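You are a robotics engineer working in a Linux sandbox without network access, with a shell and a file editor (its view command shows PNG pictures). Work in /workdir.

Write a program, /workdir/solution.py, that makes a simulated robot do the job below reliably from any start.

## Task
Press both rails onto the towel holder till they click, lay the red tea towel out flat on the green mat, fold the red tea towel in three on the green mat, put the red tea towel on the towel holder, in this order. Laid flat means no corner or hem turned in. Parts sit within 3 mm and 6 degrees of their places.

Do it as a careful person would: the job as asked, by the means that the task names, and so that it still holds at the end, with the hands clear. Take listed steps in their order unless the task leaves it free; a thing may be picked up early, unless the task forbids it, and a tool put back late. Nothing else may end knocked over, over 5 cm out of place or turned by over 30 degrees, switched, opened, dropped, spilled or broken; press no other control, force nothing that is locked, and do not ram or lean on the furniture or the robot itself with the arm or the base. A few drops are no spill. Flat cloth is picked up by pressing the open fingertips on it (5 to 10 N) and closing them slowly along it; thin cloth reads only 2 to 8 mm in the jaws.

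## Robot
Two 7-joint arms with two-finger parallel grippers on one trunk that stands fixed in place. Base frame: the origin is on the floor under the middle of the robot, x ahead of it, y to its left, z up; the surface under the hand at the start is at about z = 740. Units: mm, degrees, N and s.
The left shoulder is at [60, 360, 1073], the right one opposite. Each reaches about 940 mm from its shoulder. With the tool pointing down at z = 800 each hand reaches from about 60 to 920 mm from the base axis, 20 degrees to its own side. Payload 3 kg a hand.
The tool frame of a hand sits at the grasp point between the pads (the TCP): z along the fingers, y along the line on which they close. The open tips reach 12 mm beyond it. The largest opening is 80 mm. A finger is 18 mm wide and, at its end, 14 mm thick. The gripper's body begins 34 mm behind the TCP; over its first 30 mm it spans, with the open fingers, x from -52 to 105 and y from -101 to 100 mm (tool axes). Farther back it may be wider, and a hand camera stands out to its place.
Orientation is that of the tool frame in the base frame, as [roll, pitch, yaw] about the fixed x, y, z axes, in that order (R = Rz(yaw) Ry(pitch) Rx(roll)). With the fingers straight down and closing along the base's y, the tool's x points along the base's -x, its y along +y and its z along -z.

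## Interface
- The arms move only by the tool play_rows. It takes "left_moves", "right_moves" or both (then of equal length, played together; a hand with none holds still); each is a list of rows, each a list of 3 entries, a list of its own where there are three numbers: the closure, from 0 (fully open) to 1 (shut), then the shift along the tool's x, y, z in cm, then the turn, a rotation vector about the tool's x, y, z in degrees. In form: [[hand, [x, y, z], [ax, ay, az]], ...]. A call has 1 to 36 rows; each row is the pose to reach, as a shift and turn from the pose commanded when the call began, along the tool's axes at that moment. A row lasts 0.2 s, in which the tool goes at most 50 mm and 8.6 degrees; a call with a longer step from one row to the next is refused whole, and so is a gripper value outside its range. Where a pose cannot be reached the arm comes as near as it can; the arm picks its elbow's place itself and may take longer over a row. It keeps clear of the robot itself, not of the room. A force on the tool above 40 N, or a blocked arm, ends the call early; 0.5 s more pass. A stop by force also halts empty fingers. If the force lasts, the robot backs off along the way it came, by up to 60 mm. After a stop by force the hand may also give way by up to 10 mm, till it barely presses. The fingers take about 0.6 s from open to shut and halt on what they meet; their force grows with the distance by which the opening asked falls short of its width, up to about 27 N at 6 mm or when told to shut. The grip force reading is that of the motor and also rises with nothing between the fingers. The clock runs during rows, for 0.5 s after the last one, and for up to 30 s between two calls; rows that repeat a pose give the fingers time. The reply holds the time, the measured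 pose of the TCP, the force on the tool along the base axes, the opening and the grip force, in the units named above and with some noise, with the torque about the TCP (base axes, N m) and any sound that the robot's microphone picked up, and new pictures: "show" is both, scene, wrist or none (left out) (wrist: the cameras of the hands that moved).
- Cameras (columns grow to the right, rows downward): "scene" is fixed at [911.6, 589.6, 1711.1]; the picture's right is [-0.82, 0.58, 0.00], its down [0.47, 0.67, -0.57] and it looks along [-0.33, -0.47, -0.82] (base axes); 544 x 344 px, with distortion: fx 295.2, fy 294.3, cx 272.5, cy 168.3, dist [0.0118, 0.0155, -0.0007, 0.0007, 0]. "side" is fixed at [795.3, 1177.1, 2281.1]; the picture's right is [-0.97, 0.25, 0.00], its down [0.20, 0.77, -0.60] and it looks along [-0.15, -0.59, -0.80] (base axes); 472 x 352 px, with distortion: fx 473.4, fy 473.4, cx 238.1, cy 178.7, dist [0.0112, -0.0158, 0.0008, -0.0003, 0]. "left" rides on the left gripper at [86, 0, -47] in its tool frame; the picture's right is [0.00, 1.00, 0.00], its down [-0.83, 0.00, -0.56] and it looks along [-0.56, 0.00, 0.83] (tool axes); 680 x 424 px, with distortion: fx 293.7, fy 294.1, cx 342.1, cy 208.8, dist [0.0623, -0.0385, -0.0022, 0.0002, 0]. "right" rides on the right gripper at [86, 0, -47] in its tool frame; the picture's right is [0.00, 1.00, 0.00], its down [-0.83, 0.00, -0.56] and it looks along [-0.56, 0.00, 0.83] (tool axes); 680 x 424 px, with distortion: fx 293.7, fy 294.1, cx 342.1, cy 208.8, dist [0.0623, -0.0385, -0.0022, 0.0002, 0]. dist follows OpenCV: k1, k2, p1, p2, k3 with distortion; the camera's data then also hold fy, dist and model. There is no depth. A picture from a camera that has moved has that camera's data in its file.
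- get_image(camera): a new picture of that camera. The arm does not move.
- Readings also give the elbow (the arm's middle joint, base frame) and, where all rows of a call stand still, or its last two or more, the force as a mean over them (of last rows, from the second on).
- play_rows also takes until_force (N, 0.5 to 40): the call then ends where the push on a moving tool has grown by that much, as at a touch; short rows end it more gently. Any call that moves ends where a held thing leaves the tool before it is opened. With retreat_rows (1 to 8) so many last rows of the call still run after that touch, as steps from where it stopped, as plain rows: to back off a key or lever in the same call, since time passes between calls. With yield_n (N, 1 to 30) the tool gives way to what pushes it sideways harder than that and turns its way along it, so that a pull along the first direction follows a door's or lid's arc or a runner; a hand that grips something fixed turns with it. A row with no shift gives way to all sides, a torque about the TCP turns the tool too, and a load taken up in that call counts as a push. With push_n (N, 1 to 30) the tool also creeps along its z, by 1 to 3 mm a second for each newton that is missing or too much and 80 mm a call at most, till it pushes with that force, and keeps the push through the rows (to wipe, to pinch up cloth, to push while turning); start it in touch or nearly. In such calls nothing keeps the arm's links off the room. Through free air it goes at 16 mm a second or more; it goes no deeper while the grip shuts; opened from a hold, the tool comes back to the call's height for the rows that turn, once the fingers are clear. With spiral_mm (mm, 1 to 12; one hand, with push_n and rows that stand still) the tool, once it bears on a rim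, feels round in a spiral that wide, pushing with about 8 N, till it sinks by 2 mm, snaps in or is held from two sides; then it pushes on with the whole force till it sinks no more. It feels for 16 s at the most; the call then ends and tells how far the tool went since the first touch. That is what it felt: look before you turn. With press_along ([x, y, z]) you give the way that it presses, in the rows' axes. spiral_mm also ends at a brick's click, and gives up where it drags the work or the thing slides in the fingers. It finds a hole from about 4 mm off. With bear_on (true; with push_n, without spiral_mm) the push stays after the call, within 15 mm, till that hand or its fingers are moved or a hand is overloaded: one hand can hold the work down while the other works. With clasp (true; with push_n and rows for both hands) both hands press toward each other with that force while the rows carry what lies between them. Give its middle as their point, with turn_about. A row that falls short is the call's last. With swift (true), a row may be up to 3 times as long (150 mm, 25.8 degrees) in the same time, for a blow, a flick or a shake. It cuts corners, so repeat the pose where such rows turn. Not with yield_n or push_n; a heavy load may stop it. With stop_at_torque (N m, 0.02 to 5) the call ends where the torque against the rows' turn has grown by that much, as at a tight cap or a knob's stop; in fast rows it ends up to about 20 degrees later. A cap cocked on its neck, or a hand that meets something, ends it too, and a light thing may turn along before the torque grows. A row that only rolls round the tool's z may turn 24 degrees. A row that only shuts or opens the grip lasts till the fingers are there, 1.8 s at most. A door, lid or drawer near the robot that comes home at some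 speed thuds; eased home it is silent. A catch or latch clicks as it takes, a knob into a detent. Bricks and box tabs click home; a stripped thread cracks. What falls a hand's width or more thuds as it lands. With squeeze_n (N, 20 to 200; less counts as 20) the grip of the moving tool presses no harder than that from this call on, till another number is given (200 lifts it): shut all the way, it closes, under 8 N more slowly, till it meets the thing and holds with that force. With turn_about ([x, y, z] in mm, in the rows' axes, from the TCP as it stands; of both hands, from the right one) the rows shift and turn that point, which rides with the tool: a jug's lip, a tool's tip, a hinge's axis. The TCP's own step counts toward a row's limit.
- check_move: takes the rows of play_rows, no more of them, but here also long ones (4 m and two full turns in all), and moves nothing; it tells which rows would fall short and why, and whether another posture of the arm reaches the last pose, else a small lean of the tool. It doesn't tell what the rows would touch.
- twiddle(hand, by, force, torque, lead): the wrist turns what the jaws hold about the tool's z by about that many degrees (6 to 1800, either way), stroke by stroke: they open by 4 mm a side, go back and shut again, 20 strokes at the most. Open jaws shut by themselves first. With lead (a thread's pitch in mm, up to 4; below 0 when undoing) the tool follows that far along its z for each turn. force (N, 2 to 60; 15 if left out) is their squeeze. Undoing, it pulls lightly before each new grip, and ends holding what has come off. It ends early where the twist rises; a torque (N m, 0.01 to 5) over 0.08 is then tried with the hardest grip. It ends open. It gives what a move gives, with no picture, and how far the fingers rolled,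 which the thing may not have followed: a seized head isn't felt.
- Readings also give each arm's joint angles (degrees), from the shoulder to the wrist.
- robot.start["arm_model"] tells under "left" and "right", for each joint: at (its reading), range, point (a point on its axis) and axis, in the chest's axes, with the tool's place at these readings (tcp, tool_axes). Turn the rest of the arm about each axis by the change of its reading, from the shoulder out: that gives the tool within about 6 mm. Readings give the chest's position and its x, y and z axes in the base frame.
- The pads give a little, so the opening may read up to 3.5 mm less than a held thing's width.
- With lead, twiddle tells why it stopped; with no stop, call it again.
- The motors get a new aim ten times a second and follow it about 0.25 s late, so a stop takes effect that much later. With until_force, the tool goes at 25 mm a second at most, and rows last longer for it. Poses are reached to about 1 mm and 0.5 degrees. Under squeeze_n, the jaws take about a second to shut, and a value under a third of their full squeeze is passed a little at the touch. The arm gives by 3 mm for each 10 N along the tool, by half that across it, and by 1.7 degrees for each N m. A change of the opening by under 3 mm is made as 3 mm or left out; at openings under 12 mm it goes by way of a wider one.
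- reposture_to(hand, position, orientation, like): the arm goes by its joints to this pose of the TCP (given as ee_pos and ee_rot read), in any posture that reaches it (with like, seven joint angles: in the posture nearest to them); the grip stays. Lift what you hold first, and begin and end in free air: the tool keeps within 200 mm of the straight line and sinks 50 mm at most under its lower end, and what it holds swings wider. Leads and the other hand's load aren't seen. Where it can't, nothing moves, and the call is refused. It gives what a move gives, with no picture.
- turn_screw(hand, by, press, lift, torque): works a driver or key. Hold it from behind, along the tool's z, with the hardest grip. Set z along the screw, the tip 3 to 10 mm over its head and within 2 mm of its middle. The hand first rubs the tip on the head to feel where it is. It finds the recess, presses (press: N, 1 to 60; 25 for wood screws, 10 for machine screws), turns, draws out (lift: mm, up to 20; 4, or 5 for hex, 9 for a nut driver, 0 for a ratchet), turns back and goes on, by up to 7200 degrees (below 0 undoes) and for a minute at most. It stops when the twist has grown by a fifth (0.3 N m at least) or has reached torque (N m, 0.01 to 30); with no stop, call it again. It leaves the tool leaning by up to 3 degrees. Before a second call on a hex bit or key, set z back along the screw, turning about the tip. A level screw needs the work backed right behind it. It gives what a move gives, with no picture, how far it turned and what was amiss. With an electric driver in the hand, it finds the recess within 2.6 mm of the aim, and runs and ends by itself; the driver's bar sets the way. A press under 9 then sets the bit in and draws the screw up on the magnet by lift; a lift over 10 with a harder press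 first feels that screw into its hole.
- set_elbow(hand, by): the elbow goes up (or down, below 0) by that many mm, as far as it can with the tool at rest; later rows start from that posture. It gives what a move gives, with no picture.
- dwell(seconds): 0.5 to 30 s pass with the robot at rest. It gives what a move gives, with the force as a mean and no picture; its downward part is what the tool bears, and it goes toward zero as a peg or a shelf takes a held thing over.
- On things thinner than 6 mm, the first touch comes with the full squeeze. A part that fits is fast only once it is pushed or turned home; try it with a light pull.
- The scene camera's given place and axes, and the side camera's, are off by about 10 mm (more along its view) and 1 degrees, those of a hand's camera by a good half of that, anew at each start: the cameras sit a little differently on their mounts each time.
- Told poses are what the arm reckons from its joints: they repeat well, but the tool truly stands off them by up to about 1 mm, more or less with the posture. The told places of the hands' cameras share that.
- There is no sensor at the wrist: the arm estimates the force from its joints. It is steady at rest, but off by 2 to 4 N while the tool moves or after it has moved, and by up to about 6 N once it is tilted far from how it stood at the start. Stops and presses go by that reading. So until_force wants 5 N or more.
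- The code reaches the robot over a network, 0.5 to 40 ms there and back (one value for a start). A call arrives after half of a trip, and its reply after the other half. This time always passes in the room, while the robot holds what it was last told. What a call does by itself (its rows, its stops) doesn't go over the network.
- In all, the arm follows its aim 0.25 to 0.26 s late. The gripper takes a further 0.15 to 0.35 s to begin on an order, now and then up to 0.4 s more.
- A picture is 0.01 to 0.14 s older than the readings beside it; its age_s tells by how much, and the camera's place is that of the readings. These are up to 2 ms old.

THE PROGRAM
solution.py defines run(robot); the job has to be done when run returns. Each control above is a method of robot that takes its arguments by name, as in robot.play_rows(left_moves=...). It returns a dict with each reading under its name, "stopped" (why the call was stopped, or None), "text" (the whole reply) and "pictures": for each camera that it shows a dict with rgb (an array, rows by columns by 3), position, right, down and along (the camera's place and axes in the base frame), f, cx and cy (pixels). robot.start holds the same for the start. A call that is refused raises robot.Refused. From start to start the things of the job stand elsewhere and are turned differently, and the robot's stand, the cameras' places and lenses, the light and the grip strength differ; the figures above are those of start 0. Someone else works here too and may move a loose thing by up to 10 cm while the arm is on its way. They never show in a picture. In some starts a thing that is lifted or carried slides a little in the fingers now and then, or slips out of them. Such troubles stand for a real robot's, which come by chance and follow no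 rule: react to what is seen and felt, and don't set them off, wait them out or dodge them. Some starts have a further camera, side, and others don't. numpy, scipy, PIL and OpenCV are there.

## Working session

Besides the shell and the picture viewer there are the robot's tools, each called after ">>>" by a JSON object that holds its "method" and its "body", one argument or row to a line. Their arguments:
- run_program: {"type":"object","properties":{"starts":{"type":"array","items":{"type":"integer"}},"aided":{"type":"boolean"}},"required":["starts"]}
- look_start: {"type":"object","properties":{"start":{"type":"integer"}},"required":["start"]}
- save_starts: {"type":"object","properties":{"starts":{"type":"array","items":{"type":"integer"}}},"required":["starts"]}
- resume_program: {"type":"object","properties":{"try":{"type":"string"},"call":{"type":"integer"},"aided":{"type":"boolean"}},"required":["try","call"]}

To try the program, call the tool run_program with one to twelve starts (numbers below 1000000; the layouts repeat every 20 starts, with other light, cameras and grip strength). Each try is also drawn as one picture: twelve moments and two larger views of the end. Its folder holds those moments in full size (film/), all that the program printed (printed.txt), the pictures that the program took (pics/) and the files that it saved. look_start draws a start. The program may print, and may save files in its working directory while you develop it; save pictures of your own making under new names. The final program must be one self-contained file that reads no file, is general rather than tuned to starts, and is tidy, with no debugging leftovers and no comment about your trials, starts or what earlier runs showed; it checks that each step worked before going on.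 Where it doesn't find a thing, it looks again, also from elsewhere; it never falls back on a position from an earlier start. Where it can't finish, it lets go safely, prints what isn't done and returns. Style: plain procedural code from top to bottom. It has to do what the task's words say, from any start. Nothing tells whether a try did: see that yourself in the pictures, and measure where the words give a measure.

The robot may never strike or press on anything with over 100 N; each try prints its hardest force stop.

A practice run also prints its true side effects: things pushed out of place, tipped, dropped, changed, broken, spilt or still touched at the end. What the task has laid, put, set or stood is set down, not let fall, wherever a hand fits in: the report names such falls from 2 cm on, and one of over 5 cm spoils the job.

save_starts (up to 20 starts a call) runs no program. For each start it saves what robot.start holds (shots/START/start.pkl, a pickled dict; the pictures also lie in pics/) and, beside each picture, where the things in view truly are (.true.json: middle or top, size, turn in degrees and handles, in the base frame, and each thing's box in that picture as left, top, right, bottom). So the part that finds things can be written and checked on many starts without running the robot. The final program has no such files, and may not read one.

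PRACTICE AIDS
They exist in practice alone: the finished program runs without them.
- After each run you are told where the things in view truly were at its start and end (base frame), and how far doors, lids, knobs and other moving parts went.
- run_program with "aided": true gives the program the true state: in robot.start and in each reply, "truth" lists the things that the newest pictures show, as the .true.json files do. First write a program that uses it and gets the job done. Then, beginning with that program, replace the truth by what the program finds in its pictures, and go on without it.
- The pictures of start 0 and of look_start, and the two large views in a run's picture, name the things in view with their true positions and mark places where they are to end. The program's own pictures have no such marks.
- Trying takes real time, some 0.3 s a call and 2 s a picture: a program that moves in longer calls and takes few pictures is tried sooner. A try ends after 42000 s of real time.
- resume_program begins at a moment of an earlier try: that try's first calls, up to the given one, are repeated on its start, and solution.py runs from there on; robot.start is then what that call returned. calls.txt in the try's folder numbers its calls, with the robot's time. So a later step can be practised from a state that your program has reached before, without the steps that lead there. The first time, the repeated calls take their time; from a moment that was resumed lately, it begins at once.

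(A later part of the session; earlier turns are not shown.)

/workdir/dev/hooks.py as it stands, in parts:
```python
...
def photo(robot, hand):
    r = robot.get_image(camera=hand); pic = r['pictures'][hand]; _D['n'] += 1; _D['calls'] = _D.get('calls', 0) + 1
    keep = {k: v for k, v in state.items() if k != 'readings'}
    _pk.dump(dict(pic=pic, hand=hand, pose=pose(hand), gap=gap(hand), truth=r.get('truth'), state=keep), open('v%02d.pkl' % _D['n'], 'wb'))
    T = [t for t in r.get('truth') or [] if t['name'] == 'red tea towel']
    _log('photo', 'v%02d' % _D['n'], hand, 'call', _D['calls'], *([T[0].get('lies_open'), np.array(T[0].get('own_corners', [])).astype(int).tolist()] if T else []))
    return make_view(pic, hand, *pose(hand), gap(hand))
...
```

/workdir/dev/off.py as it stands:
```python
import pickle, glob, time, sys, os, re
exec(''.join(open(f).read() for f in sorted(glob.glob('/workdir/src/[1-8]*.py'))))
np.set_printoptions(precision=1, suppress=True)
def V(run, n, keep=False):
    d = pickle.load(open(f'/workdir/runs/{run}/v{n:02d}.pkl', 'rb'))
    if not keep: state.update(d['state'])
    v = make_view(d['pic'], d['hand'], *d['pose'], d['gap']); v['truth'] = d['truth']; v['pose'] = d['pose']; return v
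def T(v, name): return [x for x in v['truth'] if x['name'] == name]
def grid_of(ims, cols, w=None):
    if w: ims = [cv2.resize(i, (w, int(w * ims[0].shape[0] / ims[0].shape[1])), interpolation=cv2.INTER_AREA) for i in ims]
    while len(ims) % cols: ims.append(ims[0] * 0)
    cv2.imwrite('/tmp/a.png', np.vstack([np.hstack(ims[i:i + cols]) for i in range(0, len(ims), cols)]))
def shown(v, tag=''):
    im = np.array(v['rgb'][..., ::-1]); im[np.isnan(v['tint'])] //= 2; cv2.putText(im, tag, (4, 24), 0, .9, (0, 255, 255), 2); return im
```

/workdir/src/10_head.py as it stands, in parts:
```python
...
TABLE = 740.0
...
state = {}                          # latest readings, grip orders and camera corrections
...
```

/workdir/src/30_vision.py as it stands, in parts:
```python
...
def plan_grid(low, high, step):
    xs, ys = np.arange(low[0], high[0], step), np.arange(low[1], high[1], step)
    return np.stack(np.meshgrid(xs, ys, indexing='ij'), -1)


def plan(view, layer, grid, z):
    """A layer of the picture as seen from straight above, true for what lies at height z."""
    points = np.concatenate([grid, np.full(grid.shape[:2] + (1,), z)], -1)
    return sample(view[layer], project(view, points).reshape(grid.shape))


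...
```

>>> {"method": "run_program", "body": {
  "starts": [0,1,2,3,4,5,6,7,8,9,14,19],
  "aided": true
}}

```text
start 0: the program ran to its end; ended at 698 s after 344 calls; force stops 2, the hardest at 58 N; side effects: none; picture: runs/013_start0/film.png
truly, at the start (base frame, mm): towel holder middle [476.0, -335.0, 754.0], turned 130.0 degrees; side rail middle [453.0, -307.0, 778.0], turned 130.0 degrees; side rail middle [499.0, -363.0, 778.0], turned 130.0 degrees; red tea towel middle [442.0, 367.0, 762.0], its own corners [[473.0, 348.0, 741.0], [506.0, 261.0, 742.0], [362.0, 409.0, 741.0], [508.0, 469.0, 742.0]], 21% lying open; green mat top [470.0, -5.0, 740.0], turned -90.0 degrees; towel holder top [476.0, -335.0, 754.0], turned 130.0 degrees
truly, at the end (base frame, mm): towel holder middle [476.0, -428.0, 754.0], turned 132.0 degrees; side rail middle [409.0, -354.0, 778.0], turned 132.0 degrees; side rail middle [543.0, -502.0, 778.0], turned 132.0 degrees; red tea towel middle [467.0, 14.0, 746.0], its own corners [[357.0, 229.0, 741.0], [576.0, 211.0, 741.0], [608.0, -190.0, 741.0], [380.0, -205.0, 741.0]], 85% lying open; green mat top [470.0, -5.0, 740.0], turned -90.0 degrees; towel holder top [476.0, -428.0, 754.0], turned 132.0 degrees
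not flat

start 1: the program ran to its end; ended at 90 s after 67 calls; force stops 0; side effects: none; picture: runs/013_start1/film.png
truly, at the start (base frame, mm): towel holder middle [644.0, -203.0, 754.0], turned -129.0 degrees; side rail middle [621.0, -231.0, 778.0], turned -129.0 degrees; side rail middle [666.0, -175.0, 778.0], turned -129.0 degrees; red tea towel middle [497.0, 426.0, 763.0], its own corners [[532.0, 392.0, 741.0], [559.0, 303.0, 766.0], [416.0, 449.0, 741.0], [535.0, 562.0, 741.0]], 25% lying open; green mat top [620.0, 45.0, 740.0], turned -90.0 degrees; towel holder top [644.0, -203.0, 754.0], turned -129.0 degrees
truly, at the end (base frame, mm): towel holder middle [643.0, -203.0, 754.0], turned -129.0 degrees; side rail middle [580.0, -281.0, 778.0], turned -129.0 degrees; side rail middle [706.0, -125.0, 778.0], turned -129.0 degrees; red tea towel middle [497.0, 426.0, 763.0], its own corners [[532.0, 392.0, 741.0], [559.0, 303.0, 766.0], [416.0, 449.0, 741.0], [535.0, 562.0, 741.0]], 25% lying open; green mat top [620.0, 45.0, 740.0], turned -90.0 degrees; towel holder top [643.0, -203.0, 754.0], turned -129.0 degrees
slide failed

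start 2: the program ran to its end; ended at 866 s after 449 calls; force stops 0; side effects: none; picture: runs/013_start2/film.png
truly, at the start (base frame, mm): towel holder middle [544.0, -363.0, 754.0], turned 1.0 degrees; side rail middle [580.0, -362.0, 778.0], turned 1.0 degrees; side rail middle [508.0, -364.0, 778.0], turned 1.0 degrees; red tea towel middle [531.0, 269.0, 763.0], its own corners [[555.0, 244.0, 741.0], [612.0, 171.0, 765.0], [433.0, 248.0, 741.0], [553.0, 396.0, 741.0]], 23% lying open; green mat top [570.0, -55.0, 740.0], turned -90.0 degrees; towel holder top [544.0, -363.0, 754.0], turned 1.0 degrees
truly, at the end (base frame, mm): towel holder middle [565.0, -450.0, 754.0], turned -1.0 degrees; side rail middle [665.0, -452.0, 778.0], turned -1.0 degrees; side rail middle [465.0, -449.0, 778.0], turned -1.0 degrees; red tea towel middle [481.0, 29.0, 746.0], its own corners [[621.0, -112.0, 741.0], [416.0, -170.0, 741.0], [617.0, 169.0, 745.0], [440.0, 200.0, 759.0]], 56% lying open; green mat top [570.0, -55.0, 740.0], turned -90.0 degrees; towel holder top [565.0, -450.0, 754.0], turned -1.0 degrees
not flat

start 3: the program ran to its end; ended at 99 s after 71 calls; force stops 0; side effects: none; picture: runs/013_start3/film.png
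truly, at the start (base frame, mm): towel holder middle [451.0, -245.0, 754.0], turned -96.0 degrees; side rail middle [448.0, -280.0, 778.0], turned -96.0 degrees; side rail middle [455.0, -209.0, 778.0], turned -96.0 degrees; red tea towel middle [369.0, 459.0, 761.0], its own corners [[396.0, 440.0, 741.0], [440.0, 370.0, 763.0], [303.0, 479.0, 786.0], [434.0, 582.0, 741.0]], 22% lying open; green mat top [470.0, 45.0, 740.0], turned -90.0 degrees
truly, at the end (base frame, mm): towel holder middle [451.0, -245.0, 754.0], turned -96.0 degrees; side rail middle [440.0, -344.0, 778.0], turned -96.0 degrees; side rail middle [462.0, -145.0, 778.0], turned -96.0 degrees; red tea towel middle [369.0, 459.0, 761.0], its own corners [[396.0, 440.0, 741.0], [440.0, 370.0, 763.0], [303.0, 479.0, 786.0], [434.0, 582.0, 741.0]], 22% lying open; green mat top [470.0, 45.0, 740.0], turned -90.0 degrees; towel holder top [451.0, -245.0, 754.0], turned -96.0 degrees
slide failed

start 4: the program ran to its end; ended at 788 s after 359 calls; force stops 0; side effects: none; picture: runs/013_start4/film.png
truly, at the start (base frame, mm): towel holder middle [503.0, -437.0, 754.0], turned 73.0 degrees; side rail middle [514.0, -403.0, 778.0], turned 73.0 degrees; side rail middle [492.0, -471.0, 778.0], turned 73.0 degrees; red tea towel middle [451.0, 271.0, 762.0], its own corners [[490.0, 251.0, 741.0], [549.0, 195.0, 766.0], [346.0, 327.0, 741.0], [422.0, 402.0, 741.0]], 25% lying open; green mat top [470.0, -105.0, 740.0], turned -90.0 degrees; towel holder top [503.0, -437.0, 754.0], turned 73.0 degrees
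truly, at the end (base frame, mm): towel holder middle [501.0, -519.0, 754.0], turned 71.0 degrees; side rail middle [533.0, -424.0, 778.0], turned 71.0 degrees; side rail middle [469.0, -614.0, 778.0], turned 71.0 degrees; red tea towel middle [397.0, 8.0, 746.0], its own corners [[363.0, -220.0, 743.0], [463.0, -64.0, 756.0], [384.0, 251.0, 749.0], [571.0, 92.0, 747.0]], 58% lying open; green mat top [470.0, -105.0, 740.0], turned -90.0 degrees; towel holder top [501.0, -519.0, 754.0], turned 71.0 degrees
not flat

start 5: the program ran to its end; ended at 248 s after 166 calls; force stops 5, the hardest at 60 N; side effects: none; picture: runs/013_start5/film.png
truly, at the start (base frame, mm): towel holder middle [527.0, -388.0, 754.0], turned 176.0 degrees; side rail middle [491.0, -385.0, 778.0], turned 176.0 degrees; side rail middle [563.0, -391.0, 778.0], turned 176.0 degrees; red tea towel middle [495.0, 332.0, 767.0], its own corners [[516.0, 312.0, 741.0], [574.0, 243.0, 767.0], [432.0, 313.0, 743.0], [506.0, 478.0, 741.0]], 20% lying open; green mat top [520.0, -55.0, 740.0], turned -90.0 degrees; towel holder top [527.0, -388.0, 754.0], turned 176.0 degrees
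truly, at the end (base frame, mm): towel holder middle [527.0, -388.0, 754.0], turned 176.0 degrees; side rail middle [447.0, -383.0, 771.0], turned 176.0 degrees; side rail middle [563.0, -391.0, 778.0], turned 176.0 degrees; red tea towel middle [495.0, 332.0, 767.0], its own corners [[516.0, 312.0, 741.0], [574.0, 243.0, 767.0], [432.0, 313.0, 743.0], [506.0, 478.0, 741.0]], 20% lying open; green mat top [520.0, -55.0, 740.0], turned -90.0 degrees; towel holder top [527.0, -388.0, 754.0], turned 176.0 degrees
rails failed

start 6: the program ran to its end; ended at 666 s after 317 calls; force stops 0; side effects: none; picture: runs/013_start6/film.png
truly, at the start (base frame, mm): towel holder middle [619.0, -375.0, 754.0], turned 7.0 degrees; side rail middle [654.0, -371.0, 778.0], turned 7.0 degrees; side rail middle [583.0, -379.0, 778.0], turned 7.0 degrees; red tea towel middle [620.0, 274.0, 760.0], its own corners [[651.0, 249.0, 741.0], [679.0, 159.0, 764.0], [536.0, 316.0, 742.0], [695.0, 393.0, 741.0]], 23% lying open; green mat top [620.0, -105.0, 740.0], turned -90.0 degrees; towel holder top [619.0, -375.0, 754.0], turned 7.0 degrees
truly, at the end (base frame, mm): towel holder middle [616.0, -515.0, 754.0], turned 6.0 degrees; side rail middle [716.0, -505.0, 778.0], turned 6.0 degrees; side rail middle [517.0, -525.0, 778.0], turned 6.0 degrees; red tea towel middle [631.0, -52.0, 748.0], its own corners [[576.0, -207.0, 741.0], [745.0, -243.0, 741.0], [768.0, 101.0, 752.0], [535.0, 132.0, 741.0]], 74% lying open; green mat top [620.0, -105.0, 740.0], turned -90.0 degrees; towel holder top [616.0, -515.0, 754.0], turned 6.0 degrees
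not flat

start 7: the program ran to its end; ended at 760 s after 350 calls; force stops 1, the hardest at 57 N; side effects: none; picture: runs/013_start7/film.png
truly, at the start (base frame, mm): towel holder middle [583.0, -304.0, 754.0], turned 60.0 degrees; side rail middle [601.0, -273.0, 778.0], turned 60.0 degrees; side rail middle [565.0, -335.0, 778.0], turned 60.0 degrees; red tea towel middle [558.0, 433.0, 764.0], its own corners [[584.0, 412.0, 741.0], [638.0, 341.0, 762.0], [479.0, 461.0, 772.0], [617.0, 555.0, 743.0]], 20% lying open; green mat top [570.0, 45.0, 740.0], turned -90.0 degrees; towel holder top [583.0, -304.0, 754.0], turned 60.0 degrees
truly, at the end (base frame, mm): towel holder middle [583.0, -380.0, 754.0], turned 60.0 degrees; side rail middle [633.0, -293.0, 779.0], turned 60.0 degrees; side rail middle [533.0, -466.0, 778.0], turned 60.0 degrees; red tea towel middle [596.0, 81.0, 745.0], its own corners [[726.0, -113.0, 757.0], [538.0, -75.0, 744.0], [453.0, 291.0, 741.0], [705.0, 275.0, 741.0]], 86% lying open; green mat top [570.0, 45.0, 740.0], turned -90.0 degrees; towel holder top [583.0, -380.0, 754.0], turned 60.0 degrees
not flat

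start 8: the program ran to its end; ended at 773 s after 392 calls; force stops 0; side effects: none; picture: runs/013_start8/film.png
truly, at the start (base frame, mm): towel holder middle [601.0, -382.0, 754.0], turned 84.0 degrees; side rail middle [605.0, -346.0, 778.0], turned 84.0 degrees; side rail middle [598.0, -418.0, 778.0], turned 84.0 degrees; red tea towel middle [568.0, 256.0, 762.0], its own corners [[596.0, 231.0, 741.0], [625.0, 151.0, 771.0], [448.0, 332.0, 742.0], [634.0, 378.0, 747.0]], 24% lying open; green mat top [620.0, -105.0, 740.0], turned -90.0 degrees; towel holder top [601.0, -382.0, 754.0], turned 84.0 degrees
truly, at the end (base frame, mm): towel holder middle [596.0, -501.0, 754.0], turned 85.0 degrees; side rail middle [605.0, -402.0, 778.0], turned 85.0 degrees; side rail middle [588.0, -601.0, 778.0], turned 85.0 degrees; red tea towel middle [533.0, 20.0, 747.0], its own corners [[507.0, -206.0, 744.0], [699.0, -121.0, 741.0], [517.0, 238.0, 741.0], [453.0, 97.0, 755.0]], 56% lying open; green mat top [620.0, -105.0, 740.0], turned -90.0 degrees; towel holder top [596.0, -501.0, 754.0], turned 85.0 degrees
not flat

start 9: the program ran to its end; ended at 702 s after 310 calls; force stops 0; side effects: none; picture: runs/013_start9/film.png
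truly, at the start (base frame, mm): towel holder middle [501.0, -381.0, 754.0], turned 109.0 degrees; side rail middle [489.0, -347.0, 778.0], turned 109.0 degrees; side rail middle [512.0, -415.0, 778.0], turned 109.0 degrees; red tea towel middle [413.0, 270.0, 761.0], its own corners [[447.0, 247.0, 741.0], [498.0, 170.0, 763.0], [280.0, 293.0, 743.0], [431.0, 401.0, 741.0]], 25% lying open; green mat top [470.0, -105.0, 740.0], turned -90.0 degrees; towel holder top [501.0, -381.0, 754.0], turned 109.0 degrees
truly, at the end (base frame, mm): towel holder middle [500.0, -522.0, 754.0], turned 109.0 degrees; side rail middle [467.0, -428.0, 778.0], turned 109.0 degrees; side rail middle [533.0, -616.0, 778.0], turned 109.0 degrees; red tea towel middle [392.0, -27.0, 748.0], its own corners [[556.0, -143.0, 745.0], [360.0, -238.0, 755.0], [508.0, 84.0, 741.0], [361.0, 152.0, 751.0]], 54% lying open; green mat top [470.0, -105.0, 740.0], turned -90.0 degrees; towel holder top [500.0, -522.0, 754.0], turned 109.0 degrees
not flat

start 14: the program ran to its end; ended at 615 s after 275 calls; force stops 0; side effects: none; picture: runs/013_start14/film.png
truly, at the start (base frame, mm): towel holder middle [693.0, -396.0, 754.0], turned -107.0 degrees; side rail middle [682.0, -431.0, 778.0], turned -107.0 degrees; side rail middle [703.0, -362.0, 778.0], turned -107.0 degrees; red tea towel middle [539.0, 270.0, 762.0], its own corners [[579.0, 259.0, 742.0], [608.0, 164.0, 769.0], [431.0, 311.0, 743.0], [599.0, 388.0, 751.0]], 24% lying open; green mat top [620.0, -105.0, 740.0], turned -90.0 degrees; towel holder top [693.0, -396.0, 754.0], turned -107.0 degrees
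truly, at the end (base frame, mm): towel holder middle [694.0, -518.0, 754.0], turned -107.0 degrees; side rail middle [665.0, -614.0, 778.0], turned -107.0 degrees; side rail middle [723.0, -422.0, 778.0], turned -107.0 degrees; red tea towel middle [553.0, -1.0, 749.0], its own corners [[544.0, -185.0, 750.0], [663.0, -162.0, 741.0], [631.0, 25.0, 741.0], [502.0, 84.0, 758.0]], 46% lying open; green mat top [620.0, -105.0, 740.0], turned -90.0 degrees; towel holder top [694.0, -518.0, 754.0], turned -107.0 degrees
not flat

start 19: the program ran to its end; ended at 664 s after 312 calls; force stops 1, the hardest at 55 N; side effects: none; picture: runs/013_start19/film.png
truly, at the start (base frame, mm): towel holder middle [687.0, -463.0, 754.0], turned -62.0 degrees; side rail middle [704.0, -495.0, 778.0], turned -62.0 degrees; side rail middle [670.0, -432.0, 778.0], turned -62.0 degrees; red tea towel middle [553.0, 328.0, 761.0], its own corners [[588.0, 309.0, 741.0], [636.0, 234.0, 742.0], [432.0, 404.0, 743.0], [603.0, 430.0, 752.0]], 25% lying open; green mat top [570.0, -55.0, 740.0], turned -90.0 degrees; towel holder top [687.0, -463.0, 754.0], turned -62.0 degrees
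truly, at the end (base frame, mm): towel holder middle [688.0, -481.0, 754.0], turned -61.0 degrees; side rail middle [737.0, -568.0, 778.0], turned -61.0 degrees; side rail middle [639.0, -394.0, 778.0], turned -61.0 degrees; red tea towel middle [467.0, 24.0, 753.0], its own corners [[439.0, -159.0, 741.0], [392.0, -74.0, 745.0], [483.0, 164.0, 763.0], [527.0, 154.0, 741.0]], 30% lying open; green mat top [570.0, -55.0, 740.0], turned -90.0 degrees; towel holder top [688.0, -481.0, 754.0], turned -61.0 degrees
not flat
```

```bash
cd /workdir; for s in 1 3 5; do echo == $s; grep -v -E "^\s*\S+\s+\S+\s+(> set_down|< set_down|> look_at|> take_bar)" runs/013_start$s/log.txt | sed -E 's/ 0\.[0-9]+ \[\[.*//; s/stopped in row . \(right hand\): the force on the tool changed by as much as was asked; the//' | cut -c1-200 | tail -n +9 | head -$([ $s = 5 ] && echo 60 || echo 45); done
```

```text
== 1
  14.5   61   photo v07 right call 11
  14.5   61 < look_at_holder True w 14.1 14.4
  14.5   61 > mount_rail ({xy:[620.1, -230.7] z:790.8 yaw:141.2 support:1.1 feet:[0.6, 0.8]} 1)
  18.3   76     photo v08 right call 13
  22.8   93   < take_bar True w 14.1 18.0
  27.1  117     ! call 19 {'until_force': 6} r [579.5, -280.1, 786.5] F[2.1, -0.3, -2.0] w18.0 miss 18   ['heard: snap']
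  27.1  117   > press_home (0)
  29.0  130     ! call 20 {'push_n': 22} r [579.7, -280.0, 786.4] F[-7.7, -2.6, 22.0] w18.0 miss 0  []
  29.0  130   < press_home True w 14.1 18.0
  32.2  144   ! call 22 {} r [580.4, -280.4, 846.5] F[1.8, 0.0, -1.3] w44.1 miss 10  []
  32.2  144 < mount_rail True w 14.1 44.1
  35.6  156   photo v09 right call 24
  37.2  163   photo v10 right call 26
  37.2  163 < look_at_holder True w 14.1 14.1
  37.2  163 > mount_rail ({xy:[665.2, -173.4] z:790.6 yaw:141.1 support:1.1 feet:[-0.6, -0.8]} -1)
  41.0  177     photo v11 right call 28
  44.9  192   < take_bar True w 14.1 18.0
  48.6  214     ! call 34 {'until_force': 6} r [704.9, -124.4, 799.9] F[-0.1, -0.6, 0.7] w18.0 miss 31   []
  50.9  228     ! call 36 {'until_force': 6} r [706.4, -123.3, 800.8] F[1.3, 0.0, -0.2] w18.0 miss 32   []
  53.3  242     ! call 38 {'until_force': 6} r [704.1, -125.5, 800.6] F[1.8, 0.1, -1.2] w18.0 miss 32   []
  55.5  254     ! call 40 {'until_force': 6} r [707.1, -124.7, 801.3] F[0.5, -0.7, -0.4] w18.0 miss 32   []
  58.4  273     ! call 42 {'until_force': 6} r [703.9, -123.8, 788.4] F[0.9, -0.9, 0.7] w18.0 miss 19   []
  58.4  273   > press_home (1)
  60.4  287     ! call 43 {'push_n': 22} r [704.4, -124.1, 787.1] F[-5.8, -4.6, 22.6] w18.0 miss 1  ['heard: snap']
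  60.4  287   < press_home True w 14.1 18.0
  63.4  301   ! call 45 {} r [702.9, -124.2, 844.6] F[0.8, -0.6, 0.2] w44.1 miss 13  []
  63.4  301 < mount_rail True w 14.1 44.1
  66.7  314   photo v12 right call 47
  68.3  320   photo v13 right call 49
  71.7  332   photo v14 right call 51
  71.7  332 < look_at_holder True w 14.1 14.1
  71.7  332 > slide_holder ([642.3, -382.2] 141.0)
  76.8  350     ! call 52 {} r [673.6, -133.8, 951.1] F[1.5, -1.3, 0.1] w44.1 miss 74  ['right hand out of reach, approached as far as the arm can: row 18 (row 18: joint 7 at its end (1 is at the shou
  76.8  352     photo v15 right call 53
  77.8  354     ! call 54 {} r [673.2, -133.8, 950.0] F[1.3, -1.6, -0.6] w44.1 miss 133  ['right hand out of reach, approached as far as the arm can: row 1 (row 1: joint 7 at its end (1 is at the shou
  79.2  358     ! call 55 {'until_force': 10} r [673.2, -133.7, 950.0] F[1.3, -1.5, -0.6] w44.1 miss 161  ['right hand out of reach, approached as far as the arm can: row 1 (row 1: joint 7 at its end 
  80.7  362     ! call 57 {} r [674.2, -135.3, 957.0] F[1.7, -0.6, -0.8] w44.1 miss 63  ['right hand out of reach, approached as far as the arm can: row 1 (row 1: joint 7 at its end (1 is at the shoul
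  80.7  362   < take_bar False w 14.1 44.1
  82.1  366     ! call 58 {} r [673.8, -135.4, 956.7] F[1.6, -1.2, 0.4] w14.1 miss 42  ['right hand out of reach, approached as far as the arm can: row 2 (row 2: joint 7 at its end (1 is at the should
  82.1  367     photo v16 right call 59
  83.5  372     ! call 60 {} r [673.8, -135.4, 956.8] F[1.7, -1.2, 0.5] w14.1 miss 83  ['right hand out of reach, approached as far as the arm can: row 2 (row 2: joint 7 at its end (1 is at the should
  83.5  373     photo v17 right call 61
  85.3  378     ! call 62 {} r [662.8, -138.9, 971.0] F[0.5, -0.4, 0.1] w14.1 miss 183 stopped in row 4 (right hand): the arm was blocked; the commanded pose is now the measured []
  85.3  379     photo v18 right call 63
  88.4  389     ! call 64 {} r [658.9, -122.7, 986.9] F[1.5, -1.0, 0.2] w14.1 miss 189 stopped in row 4 (right hand): the arm was blocked (upper arm on something outside); the c ['right hand out of re
== 3
  12.8   54   photo v07 right call 11
  12.8   54 < look_at_holder True w 14.1 14.2
  12.8   54 > mount_rail ({xy:[447.5, -281.1] z:789.1 yaw:173.9 support:1.0 feet:[0.1, 1.0]} 1)
  16.7   69     photo v08 right call 13
  20.8   84   < take_bar True w 14.1 18.0
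  24.4  101     ! call 19 {'until_force': 6} r [440.4, -342.4, 800.4] F[-0.6, -2.0, 2.1] w18.0 miss 31   []
  26.7  114     ! call 21 {'until_force': 6} r [440.8, -343.0, 799.8] F[0.3, 0.3, 0.0] w18.0 miss 31   []
  29.8  129     ! call 23 {'until_force': 6} r [440.6, -343.6, 786.2] F[1.3, -2.1, -2.8] w18.0 miss 17   ['heard: snap']
  29.8  129   > press_home (0)
  31.7  141     ! call 24 {'push_n': 22} r [440.7, -343.7, 786.0] F[-3.8, -2.4, 18.5] w18.0 miss 0  []
  31.7  141   < press_home True w 14.1 18.0
  34.6  154   ! call 26 {} r [440.2, -343.6, 848.8] F[0.1, 0.9, -1.0] w44.0 miss 7  []
  34.6  154 < mount_rail True w 14.1 44.0
  37.9  168   photo v09 right call 28
  39.5  175   photo v10 right call 30
  39.5  175 < look_at_holder True w 14.1 14.0
  39.5  175 > mount_rail ({xy:[454.9, -207.8] z:790.2 yaw:173.8 support:1.0 feet:[-0.1, -1.0]} -1)
  43.4  191     photo v11 right call 32
  47.2  204   < take_bar True w 14.1 18.0
  50.8  225     ! call 38 {'until_force': 6} r [461.9, -143.7, 800.4] F[-0.3, -1.0, 0.0] w18.0 miss 31   []
  53.1  239     ! call 40 {'until_force': 6} r [462.4, -141.9, 801.0] F[0.6, 0.6, 0.9] w18.0 miss 32   []
  56.0  256     ! call 42 {'until_force': 6} r [461.9, -145.5, 788.4] F[1.2, 0.8, -0.2] w18.0 miss 19   []
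  56.0  256   > press_home (1)
  57.9  268     ! call 43 {'push_n': 22} r [461.9, -145.0, 787.1] F[-4.0, -0.5, 19.4] w18.0 miss 1  ['heard: snap']
  57.9  268   < press_home True w 14.1 18.0
  61.0  283   ! call 45 {} r [462.3, -146.3, 849.4] F[0.2, -1.1, -0.1] w44.0 miss 8  []
  61.0  283 < mount_rail True w 14.1 44.0
  64.3  294   photo v12 right call 47
  64.3  294 < look_at_holder True w 14.1 14.0
  64.3  294 > slide_holder ([450.8, -354.0] 173.7)
  67.8  307     photo v13 right call 49
  67.8  307   < take_bar False w 14.1 44.0
  71.2  317     photo v14 right call 51
  72.8  322     photo v15 right call 53
  72.8  322   < look_at_holder True w 14.1 14.0
  76.3  331     photo v16 right call 55
  76.3  331   < take_bar False w 14.1 44.0
  79.7  341     photo v17 right call 57
  81.4  347     photo v18 right call 59
  81.4  347   < look_at_holder True w 14.1 14.0
  84.8  356     photo v19 right call 61
  84.8  356   < take_bar False w 14.1 44.0
  88.2  364     photo v20 right call 63
  89.9  369     photo v21 right call 65
  93.4  378     photo v22 right call 67
== 5
  12.6   55   photo v07 right call 11
  12.6   55 < look_at_holder True w 14.1 14.1
  12.6   55 > mount_rail ({xy:[491.1, -384.4] z:793.0 yaw:85.7 support:1.0 feet:[-1.0, 0.1]} 1)
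  16.5   68     photo v08 right call 13
  20.3   82   < take_bar True w 14.1 17.9
  21.9   90   ! call 17 {} r [428.1, -379.2, 806.3] F[-0.9, 0.2, 1.2] w0.0 miss 1 stopped in row 4 (right hand): the held thing left the tool; the commanded pose is now the []
  24.5   97 < mount_rail False w 14.1 43.5
  27.8  109   photo v09 right call 21
  29.4  115   photo v10 right call 23
  33.3  129   photo v11 right call 25
  33.3  129 < look_at_holder True w 14.1 13.4
  33.3  129 > mount_rail ({xy:[439.3, -380.8] z:777.1 yaw:86.2 support:0.9 feet:[1.0, -0.1]} 1)
  35.9  138     photo v12 right call 27
  39.8  153   < take_bar True w 14.1 17.6
  43.5  174     ! call 33 {'until_force': 6} r [427.8, -380.3, 789.6] F[-1.9, -1.5, 0.2] w17.6 miss 21   []
  43.5  174   > press_home (0)
  45.4  188     ! call 34 {'push_n': 22} r [427.3, -380.1, 788.6] F[-7.7, -2.4, 22.3] w17.3 miss 1  []
  46.9  198     ! call 35 {'push_n': 30} r [428.2, -379.8, 781.0] F[1.2, -1.1, -0.3] w17.9 miss 8 stopped in row 5 (right hand): the force on the tool passed its limit at 40 N (the reading []
  48.8  212     ! call 36 {'push_n': 30} r [428.2, -379.9, 781.0] F[-7.7, -2.0, 29.5] w17.6 miss 0  []
  48.8  212   < press_home False w 14.1 17.6
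  51.8  226   ! call 38 {} r [427.6, -379.8, 840.9] F[0.0, -1.9, 1.4] w43.8 miss 10  []
  51.8  226 < mount_rail False w 14.1 43.8
  55.1  239   photo v13 right call 40
  56.6  246   photo v14 right call 42
  56.6  246 < look_at_holder True w 14.1 13.8
  56.6  246 > mount_rail ({xy:[434.6, -381.3] z:778.8 yaw:85.8 support:0.7 feet:[1.0, -0.1]} 1)
  60.4  262     photo v15 right call 44
  64.3  277   < take_bar True w 14.1 17.6
  68.1  298     ! call 50 {'until_force': 6} r [427.4, -379.0, 786.2] F[-0.4, -1.3, 0.0] w17.6 miss 17 stopped in row 7 (right hand): the force on the tool passed its limit at 40 N (the reading []
  68.1  298   > press_home (0)
  70.0  310     ! call 51 {'push_n': 22} r [427.6, -379.0, 786.2] F[-5.4, -0.9, 19.8] w17.6 miss 0  []
  71.5  317     ! call 52 {'push_n': 30} r [427.5, -379.2, 780.9] F[0.8, 0.7, 0.0] w17.6 miss 5 stopped in row 5 (right hand): the force on the tool passed its limit at 60 N (the reading []
  73.4  329     ! call 53 {'push_n': 30} r [427.6, -379.1, 780.9] F[-9.0, 2.4, 30.3] w17.6 miss 0  []
  73.4  329   < press_home False w 14.1 17.6
  76.6  341   ! call 55 {} r [427.8, -378.7, 841.4] F[-0.8, -1.5, -0.3] w43.8 miss 10  []
  76.6  341 < mount_rail False w 14.1 43.8
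  80.0  351   photo v16 right call 57
  80.0  351 < look_at_holder True w 14.1 13.8
  80.0  351 > mount_rail ({xy:[435.5, -380.3] z:778.6 yaw:85.2 support:0.5 feet:[1.0, -0.1]} 1)
  83.8  361     photo v17 right call 59
  87.8  372   < take_bar True w 14.1 17.3
  91.6  388     ! call 65 {'until_force': 6} r [427.8, -380.2, 787.3] F[0.3, -2.0, 3.5] w17.3 miss 18   []
  91.6  388   > press_home (0)
  93.5  401     ! call 66 {'push_n': 22} r [428.0, -380.2, 787.2] F[-4.6, -2.2, 20.2] w17.3 miss 0  []
  95.4  414     ! call 67 {'push_n': 30} r [428.1, -380.0, 786.4] F[-6.9, -2.5, 29.0] w17.3 miss 1  []
  97.3  430     ! call 68 {'push_n': 30} r [428.2, -380.0, 786.3] F[-7.1, -2.4, 29.0] w17.3 miss 0  []
  97.3  430   < press_home False w 14.1 17.3
 100.5  444   ! call 70 {} r [428.6, -380.4, 847.2] F[-0.9, 0.2, 0.8] w44.5 miss 9  []
 100.5  444 < mount_rail False w 14.1 44.5
 103.8  454   photo v18 right call 72
 103.8  454 < look_at_holder True w 14.1 14.4
 103.8  454 > mount_rail ({xy:[436.9, -380.0] z:778.8 yaw:86.0 support:0.5 feet:[1.0, -0.1]} 1)
 107.6  465     photo v19 right call 74
 111.5  476   < take_bar True w 14.1 17.3
 115.4  491     ! call 80 {'until_force': 6} r [428.1, -379.8, 787.9] F[0.9, -1.3, 2.7] w17.3 miss 19   []
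 115.4  491   > press_home (0)
 117.3  502     ! call 81 {'push_n': 22} r [428.3, -379.8, 787.8] F[-4.2, -1.0, 21.4] w17.3 miss 0  []
 119.2  512     ! call 82 {'push_n': 30} r [428.5, -379.5, 781.0] F[-5.4, -1.5, 24.6] w17.9 miss 7  []
 121.1  523     ! call 83 {'push_n': 30} r [428.5, -379.6, 780.9] F[-5.4, 0.8, 29.2] w17.9 miss 0  []
 121.1  523   < press_home False w 14.1 17.9
```

```bash
cd /workdir && cat > dev/short.sh <<'E'
#!/bin/bash
# short.sh run from-pattern count
awk -v p="$2" 'f||$0~p{f=1;print}' runs/$1/log.txt | grep -v -E "(> set_down|< set_down|> look_at|> take_bar|< look_at_towel|> lies_flat|< lies_flat False|> hem_grips|< pinch True|> smooth_out|< smooth_out)" | sed -E 's/stopped in row . \((right|left) hand\): the force on the tool changed by as much as was asked; the//; s/\{xy:[^}]*area:([0-9]+)[^}]*\}/T\1/; s/ \[\[.*\]\]$//; s/out of reach, approached as far as the arm can/OOR/; s/  +/ /g' | cut -c1-${4:-210} | head -${3:-60}
E
chmod +x dev/short.sh; dev/short.sh 013_start0 look_at_towel 110
```

```text
 140.9 631 photo v21 left call 103 0.21
 140.9 631 < hem_grips None w 13.9 13.9
 140.9 631 > shake_out (T23859 0)
 140.9 631 > grip_tip (left T23859 [0.5, 0.9])
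 140.9 631 > pinch ({left:([477.2, 445.6] 51.8)})
 151.3 722 ! call 106 {'push_n': 8} l [477.7, 446.1, 754.4] F[0.8, 1.7, 4.5] w5.3 miss 1 []
 152.8 737 < grip_tip True w 3.0 13.9
 152.8 737 > hang_and_trail (left)
 162.1 830 < hang_and_trail [425.7, -51.4] w 3.0 13.9
 169.1 874 photo v22 left call 114 0.38
 171.0 881 photo v23 left call 116 0.38
 171.0 881 > grip_tip (left T45063 [0.0, -1.0])
 171.0 881 > pinch ({left:([502.7, 159.1] -102.7)})
 183.4 950 ! call 119 {'push_n': 8} l [503.1, 158.8, 754.4] F[2.9, 1.2, 3.1] w3.0 miss 1 []
 184.3 957 < grip_tip True w 3.0 13.9
 184.3 957 > hang_and_trail (left)
 193.7 1043 < hang_and_trail [425.7, -51.4] w 3.0 13.9
 196.6 1082 photo v24 right call 124 0.4
 196.6 1082 > grip_tip (right T46170 [0.0, -1.0])
 196.6 1082 > pinch ({right:([424.7, 75.1] 53.0)})
 205.3 1204 ! call 127 {'push_n': 8} r [425.9, 76.6, 754.0] F[-1.4, 1.0, 6.9] w2.6 miss 2 []
 206.2 1221 < grip_tip True w 3.0 2.6
 206.2 1221 > hang_and_lay (191.3 {left:0 right:52.8} 77.1 -1 335.7)
 213.4 1322 < hang_and_lay True w 3.0 2.6
 213.4 1322 < shake_out None w 3.0 2.6
 224.7 1433 photo v25 left call 136 0.34
 224.7 1433 < hem_grips None w 13.9 14.2
 224.7 1433 > shake_out (T39024 1)
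 224.7 1433 > grip_tip (left T39024 [-0.0, -1.0])
 224.7 1433 > pinch ({left:([378.2, -100.4] -58.7)})
 232.4 1481 ! call 139 {'push_n': 8} l [379.2, -100.7, 754.6] F[0.9, 0.9, 8.2] w3.3 miss 1 []
 233.3 1493 < grip_tip True w 3.3 14.2
 233.3 1493 > hang_and_trail (left)
 241.9 1580 < hang_and_trail [425.7, -51.4] w 3.3 14.2
 247.3 1626 photo v26 left call 146 0.13
 247.3 1626 > grip_tip (left T12564 [0.0, -1.0])
 247.3 1626 > pinch ({left:([507.2, 100.6] -91.2)})
 253.9 1665 ! call 149 {'push_n': 8} l [505.5, 99.5, 753.5] F[-0.9, 0.2, 1.2] w33.0 miss 3 stopped in row 5 (left hand): the force on the tool passed its limit at 40 N (the readings []
 254.8 1670 < pinch False w 0.0 14.2
 260.7 1689 photo v27 left call 154 0.15
 260.7 1689 > pinch ({left:([478.7, 147.1] -60.3)})
 268.4 1761 ! call 157 {'push_n': 8} l [479.0, 145.5, 758.1] F[0.8, 1.0, 8.0] w5.0 miss 0 []
 269.3 1773 < grip_tip True w 5.0 14.2
 269.3 1773 > hang_and_trail (left)
 278.1 1973 < hang_and_trail [425.7, -51.4] w 5.0 14.2
 281.0 2041 photo v28 right call 162 0.31
 281.0 2041 > grip_tip (right T31414 [0.0, -1.0])
 281.0 2041 > pinch ({right:([439.7, 246.1] 42.6)})
 291.2 2286 ! call 165 {'push_n': 8} r [441.6, 246.7, 753.8] F[-0.1, 0.5, 7.4] w4.0 miss 2 []
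 292.6 2319 ! call 166 {} r [440.7, 245.8, 760.5] F[-1.1, 0.6, -2.0] w2.6 miss 5 []
 292.6 2319 < grip_tip True w 5.0 2.6
 292.6 2319 > hang_and_lay (106.5 {left:0 right:38.1} 77.1 -1 335.7)
 300.8 2507 < hang_and_lay True w 5.0 2.6
 300.8 2507 < shake_out None w 5.0 2.6
 309.8 2575 photo v29 left call 174 0.29
 312.1 2584 photo v30 left call 176 0.29
 312.1 2584 < hem_grips None w 14.5 14.2
 312.1 2584 > shake_out (T32640 2)
 312.1 2584 > grip_tip (left T32640 [0.1, -1.0])
 312.1 2584 > pinch ({left:([376.7, -31.4] -42.5)})
 322.4 2653 ! call 179 {'push_n': 8} l [376.9, -33.1, 754.2] F[1.8, 2.8, 7.7] w4.3 miss 1 []
 323.3 2662 < grip_tip True w 3.3 14.2
 323.3 2662 > hang_and_trail (left)
 331.1 2759 < hang_and_trail [425.7, -51.4] w 3.3 14.2
 336.3 2790 photo v31 left call 186 0.4
 336.3 2790 > grip_tip (left T47045 [0.0, -1.0])
 336.3 2790 > pinch ({left:([421.7, 102.1] -109.0)})
 344.6 2853 ! call 189 {'push_n': 8} l [421.9, 101.8, 755.5] F[0.3, 1.2, 7.7] w8.9 miss 1 []
 345.5 2864 < grip_tip True w 8.9 14.2
 345.5 2864 > hang_and_trail (left)
 354.7 2977 < hang_and_trail [425.7, -51.4] w 5.3 14.2
 357.6 3013 photo v32 right call 194 0.35
 357.6 3013 > grip_tip (right T38722 [0.0, -1.0])
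 357.6 3013 > pinch ({right:([408.2, 127.6] 101.6)})
 369.1 3148 ! call 197 {'push_n': 8} r [408.6, 129.0, 754.2] F[-3.0, -0.4, 8.6] w3.3 miss 2 []
 370.5 3165 ! call 198 {} r [407.8, 127.2, 761.0] F[-1.8, 0.5, -1.6] w2.3 miss 6 []
 370.5 3165 < grip_tip True w 5.3 2.3
 370.5 3165 > hang_and_lay (166.1 {left:0 right:103.9} 77.1 -1 335.7)
 378.1 3257 < hang_and_lay True w 5.3 2.3
 378.1 3257 < shake_out None w 5.3 2.3
 383.0 3301 ! call 202 {} l [339.4, 243.8, 788.7] F[1.4, 1.0, 0.8] w60.1 miss 43 ["left hand OOR: row 2 (row 2: the arm would meet the robot's body; short by 9.0 mm and 0.0 degrees)"]
 387.6 3332 ! call 205 {} l [338.0, 244.0, 811.1] F[0.7, 1.0, -1.2] w60.1 r [334.6, -90.1, 839.5] F[0.4, 0.9, -0.4] w59.7 miss 427 ['left hand OOR: row 1 (row 1: joint 4 at its end (1 is at the shoulder); short
 387.6 3333 photo v33 left call 206 0.35
 391.4 3353 ! call 207 {} l [378.5, 196.7, 1030.6] F[2.4, 0.8, 0.2] w13.9 r [376.1, -267.3, 982.2] F[-1.3, 0.0, -1.2] w13.5 miss 131 stopped in row 12 (right hand): the arm was blocked; the commanded pose is no
 391.4 3356 photo v34 left call 208 0.35
 391.4 3356 < hem_grips None w 13.9 13.5
 391.4 3356 > shake_out (T40398 3)
 391.4 3356 > grip_tip (left T40398 [-0.1, 1.0])
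 391.4 3356 > pinch ({left:([310.7, 243.1] -38.2)})
 398.7 3466 ! call 211 {'push_n': 8} l [311.0, 243.8, 754.7] F[-1.7, 0.1, 9.1] w8.6 miss 1 []
 400.2 3501 < grip_tip True w 4.3 13.5
 400.2 3501 > hang_and_trail (left)
 408.1 3670 ! call 214 {} l [421.7, 402.0, 840.5] F[0.8, 0.7, -2.4] w4.3 miss 79 stopped in row 16 (right hand): the arm was blocked (forearm on something outside); the co []
 408.1 3670 < hang_and_trail [425.7, -51.4] w 4.3 13.5
 412.7 3736 ! call 218 {} l [422.8, 395.1, 856.2] F[0.3, 1.3, -1.7] w14.5 r [376.2, -268.2, 983.3] F[-1.1, 0.0, -0.5] w13.5 miss 357 stopped in row 3 (right hand): the arm was blocked (forearm on something outs
 412.7 3739 photo v35 left call 219 0.32
 414.9 3751 ! call 220 {} l [429.7, 389.9, 872.6] F[1.5, -0.9, -0.2] w14.5 r [377.4, -273.5, 987.1] F[-0.9, 1.1, -0.5] w13.5 miss 296 stopped in row 3 (right hand): the arm was blocked (forearm on something out
 414.9 3753 photo v36 left call 221 0.32
 414.9 3753 > grip_tip (left T36582 [0.0, -1.0])
 414.9 3753 > pinch ({left:([514.7, 165.1] -13.9)})
 425.0 3898 ! call 224 {'push_n': 8} l [516.9, 165.3, 753.8] F[2.0, 1.0, 11.1] w3.0 miss 2 []
 425.9 3912 < grip_tip True w 3.0 13.5
 425.9 3912 > hang_and_trail (left)
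 434.3 4023 < hang_and_trail [425.7, -51.4] w 3.0 13.5
 437.6 4063 photo v37 right call 229 0.53
 437.6 4063 > grip_tip (right T62397 [0.0, -1.0])
 437.6 4063 > pinch ({right:([343.7, 55.6] 12.0)})
 449.0 4212 ! call 232 {'push_n': 8} r [344.7, 56.6, 753.7] F[-2.1, -0.9, 11.0] w5.3 miss 1 []
 450.4 4229 < grip_tip True w 3.0 2.6
 450.4 4229 > hang_and_lay (205.6 {left:0 right:23.5} 77.1 -1 335.7)
```

```bash
cd /workdir && cat > dev/towels.py <<'E'
# towels.py run [first] [count] [cols]: plan views of every towel photo
import sys; A=sys.argv[1:]
exec(open('/workdir/dev/off.py').read())
def planrgb(v, lo, hi, step):
    g = plan_grid(lo, hi, step); v['f32'] = np.asarray(v['rgb'], np.float32)
    im = np.nan_to_num(plan(v, 'f32', g, TABLE + 2))[::-1, ::-1, ::-1]
    return np.ascontiguousarray(np.clip(im * 1.25, 0, 255).astype(np.uint8))
def cell(run, n, step=2.4):
    v = V(run, n); m = state['mat']['xy']; lo, hi = m + [-240, -330], m + [260, 480]
    im = planrgb(v, lo, hi, step); px = lambda p: (int((hi[1] - p[1]) / step), int((hi[0] - p[0]) / step))
    tw = T(v, 'red tea towel') if v['truth'] else []
    if tw:
        for k, c in enumerate(tw[0]['own_corners']): cv2.putText(im, str(k), (px(c)[0] - 4, px(c)[1] + 4), 0, .45, (255, 255, 0), 1)
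    cv2.putText(im, f"{run.split('start')[1]}:{n} {tw[0]['lies_open'] if tw else ''}", (3, 14), 0, .5, (0, 255, 255), 1)
    return im
if __name__ == '__main__':
    ims = []
    for run in A[0].split(','):
        L = open(f'/workdir/runs/{run}/log.txt').read(); L = L[max(L.find('look_at_towel'), 0):]
        ns = [int(x) for x in re.findall(r'photo v(\d+)', L)]
        a = int(A[1]) if len(A) > 1 else 0; c = int(A[2]) if len(A) > 2 else 99
        ims += [cell(run, n) for n in ns[a:a + c]]
    grid_of(ims, int(A[3]) if len(A) > 3 else 5)
E
python3 dev/towels.py 013_start0 0 30
```

```text
(no output)
```

View /tmp/a.png

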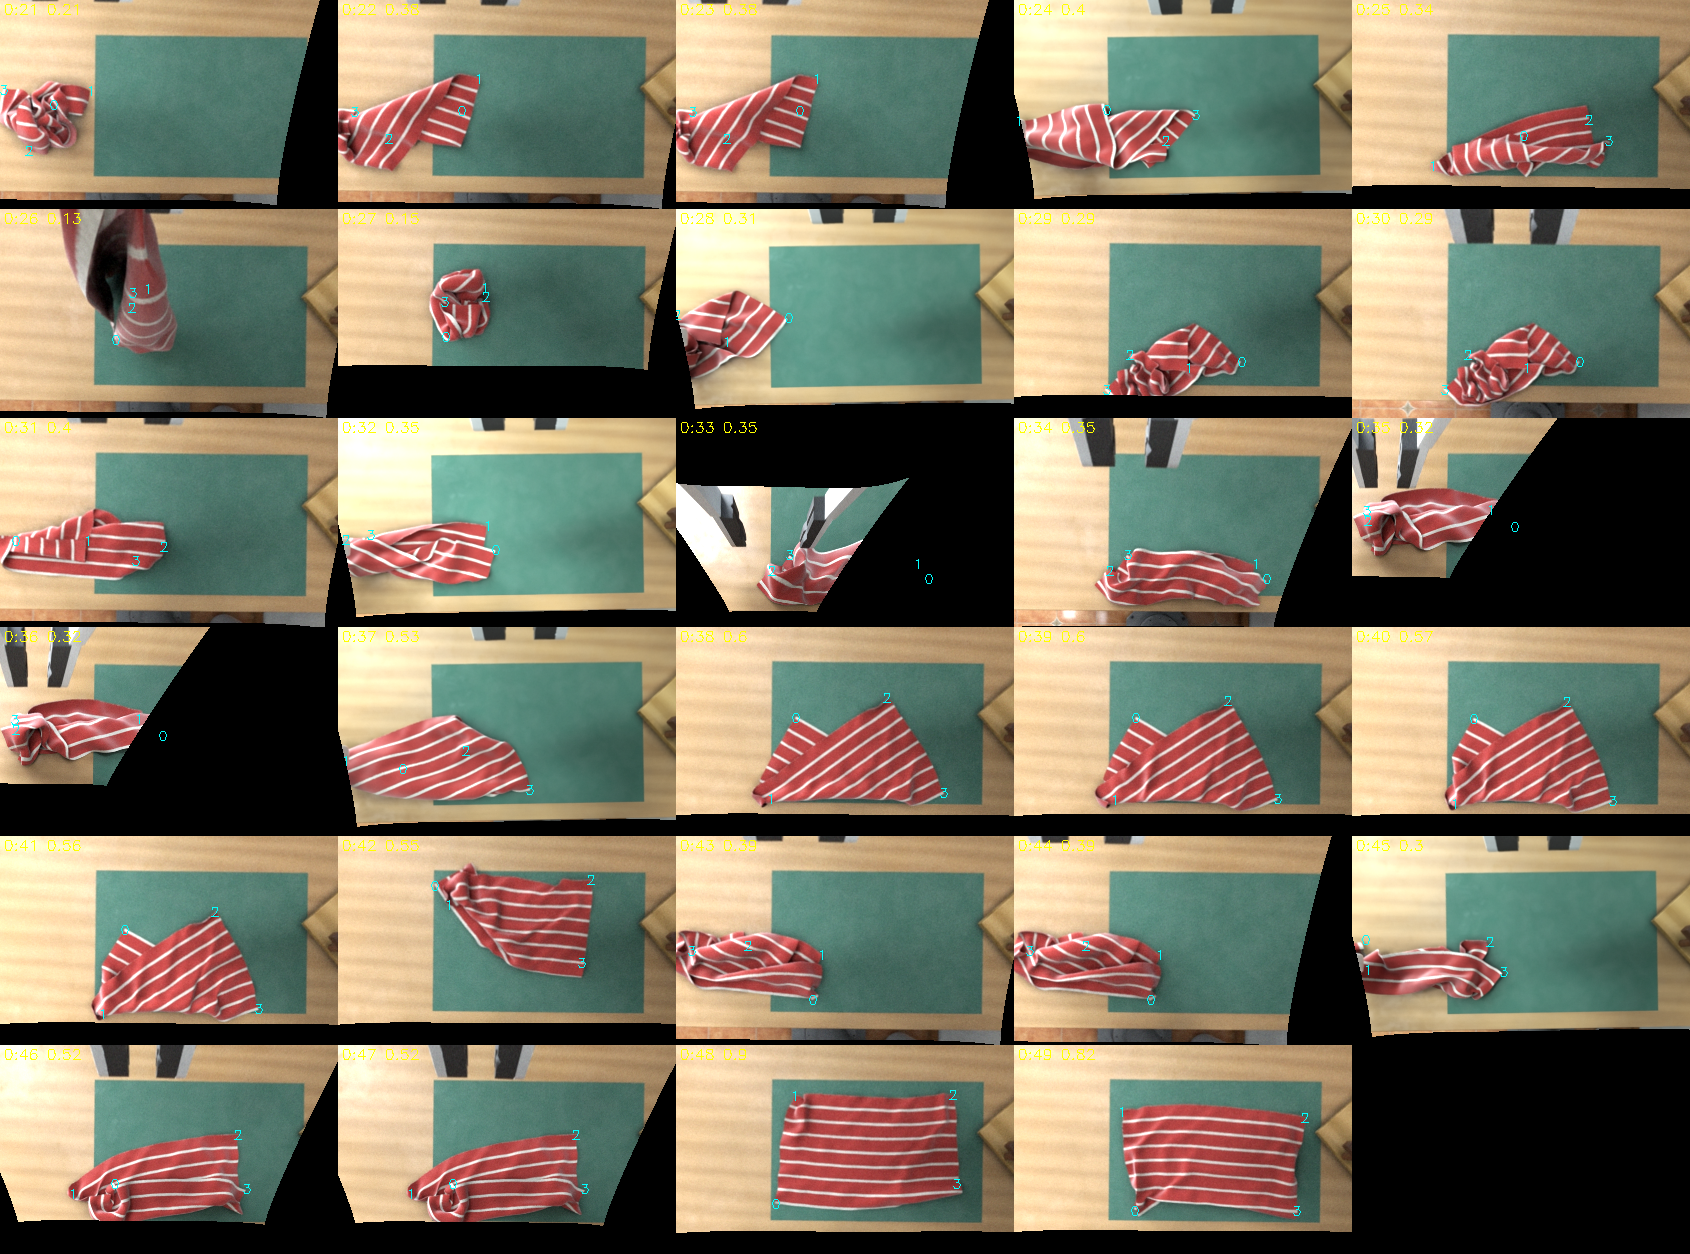

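```bash
cd /workdir && sed -i 's/step=2.4/step=2.7/' dev/towels.py && python3 dev/towels.py 013_start2 0 42 6 && cp /tmp/a.png /tmp/b.png && python3 dev/towels.py 013_start6 0 42 6; for s in 2 6; do echo == $s; dev/short.sh 013_start$s look_at_towel 500 | grep -E "photo|> shake|lay_by_hem|hang_and_lay|pinch False|OOR|blocked|left the" | sed -E 's/^ ?[0-9.]+ [0-9]+ //; s/photo (v[0-9]+) (l|r)[a-z]+ call ([0-9]+) .*/\1\2@\3/; s/> lay_by_hem.*clean:(.).*onward:(.).*/HEM(\1\2)/; s/> shake_out.*/\nSHAKE/; s/> hang_and_lay \(([0-9]+).*/hl\1/; s/< hang_and_lay True.*//; s/< hang_and_lay False.*/SLIP/; s/< lay_by_hem None.*/hemfail/; s/< lay_by_hem.*//; s/< pinch False.*/miss/; s/! call.*OOR.*/OOR/; s/! call.*blocked.*/BLK/; s/! call.*left the.*/LEFT/' | tr '\n' ' ' | sed 's/SHAKE/\nSHAKE/g; s/  */ /g'; echo; done
```

```text
== 2
v20l@175 
SHAKE v21l@185 v22r@193 hl171 v23l@205 HEM(F1) hl135 v24l@215 HEM(F-) hl117 v25l@225 HEM(F1) hl123 v26l@235 
SHAKE v27l@246 v28r@254 hl144 v29l@266 
SHAKE v30l@277 v31l@279 v32r@287 hl166 v33l@299 v34l@301 
SHAKE v35l@312 v36l@314 v37r@322 hl154 v38l@334 v39l@336 
SHAKE v40l@346 v41l@348 v42r@356 hl184 v43l@368 
SHAKE v44l@379 v45r@387 hl166 v46l@399 HEM(F1) hl150 v47l@409 HEM(F-) hl131 v48l@419 
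SHAKE v49l@429 v50l@431 v51r@439 hl196 
== 6
v20l@75 
SHAKE v21l@85 v22l@87 v23r@95 hl177 v24l@107 HEM(F1) hl116 v25l@117 HEM(F1) hl122 v26l@127 
SHAKE v27l@129 v28l@131 v29l@133 v30l@135 
SHAKE v31l@137 v32l@139 v33l@141 v34l@143 
SHAKE v35l@153 v36r@161 hl191 v37l@173 v38l@175 
SHAKE v39l@185 v40r@193 hl174 v41l@205 
SHAKE v42l@215 v43l@217 v44r@225 hl188 v45l@237 HEM(F1) BLK hl128 v46l@247 
SHAKE v47l@257 v48l@259 v49r@267 hl158 v50l@279 
SHAKE v51l@289 v52r@297 hl180 v53l@309 HEM(F1) hl127 
```

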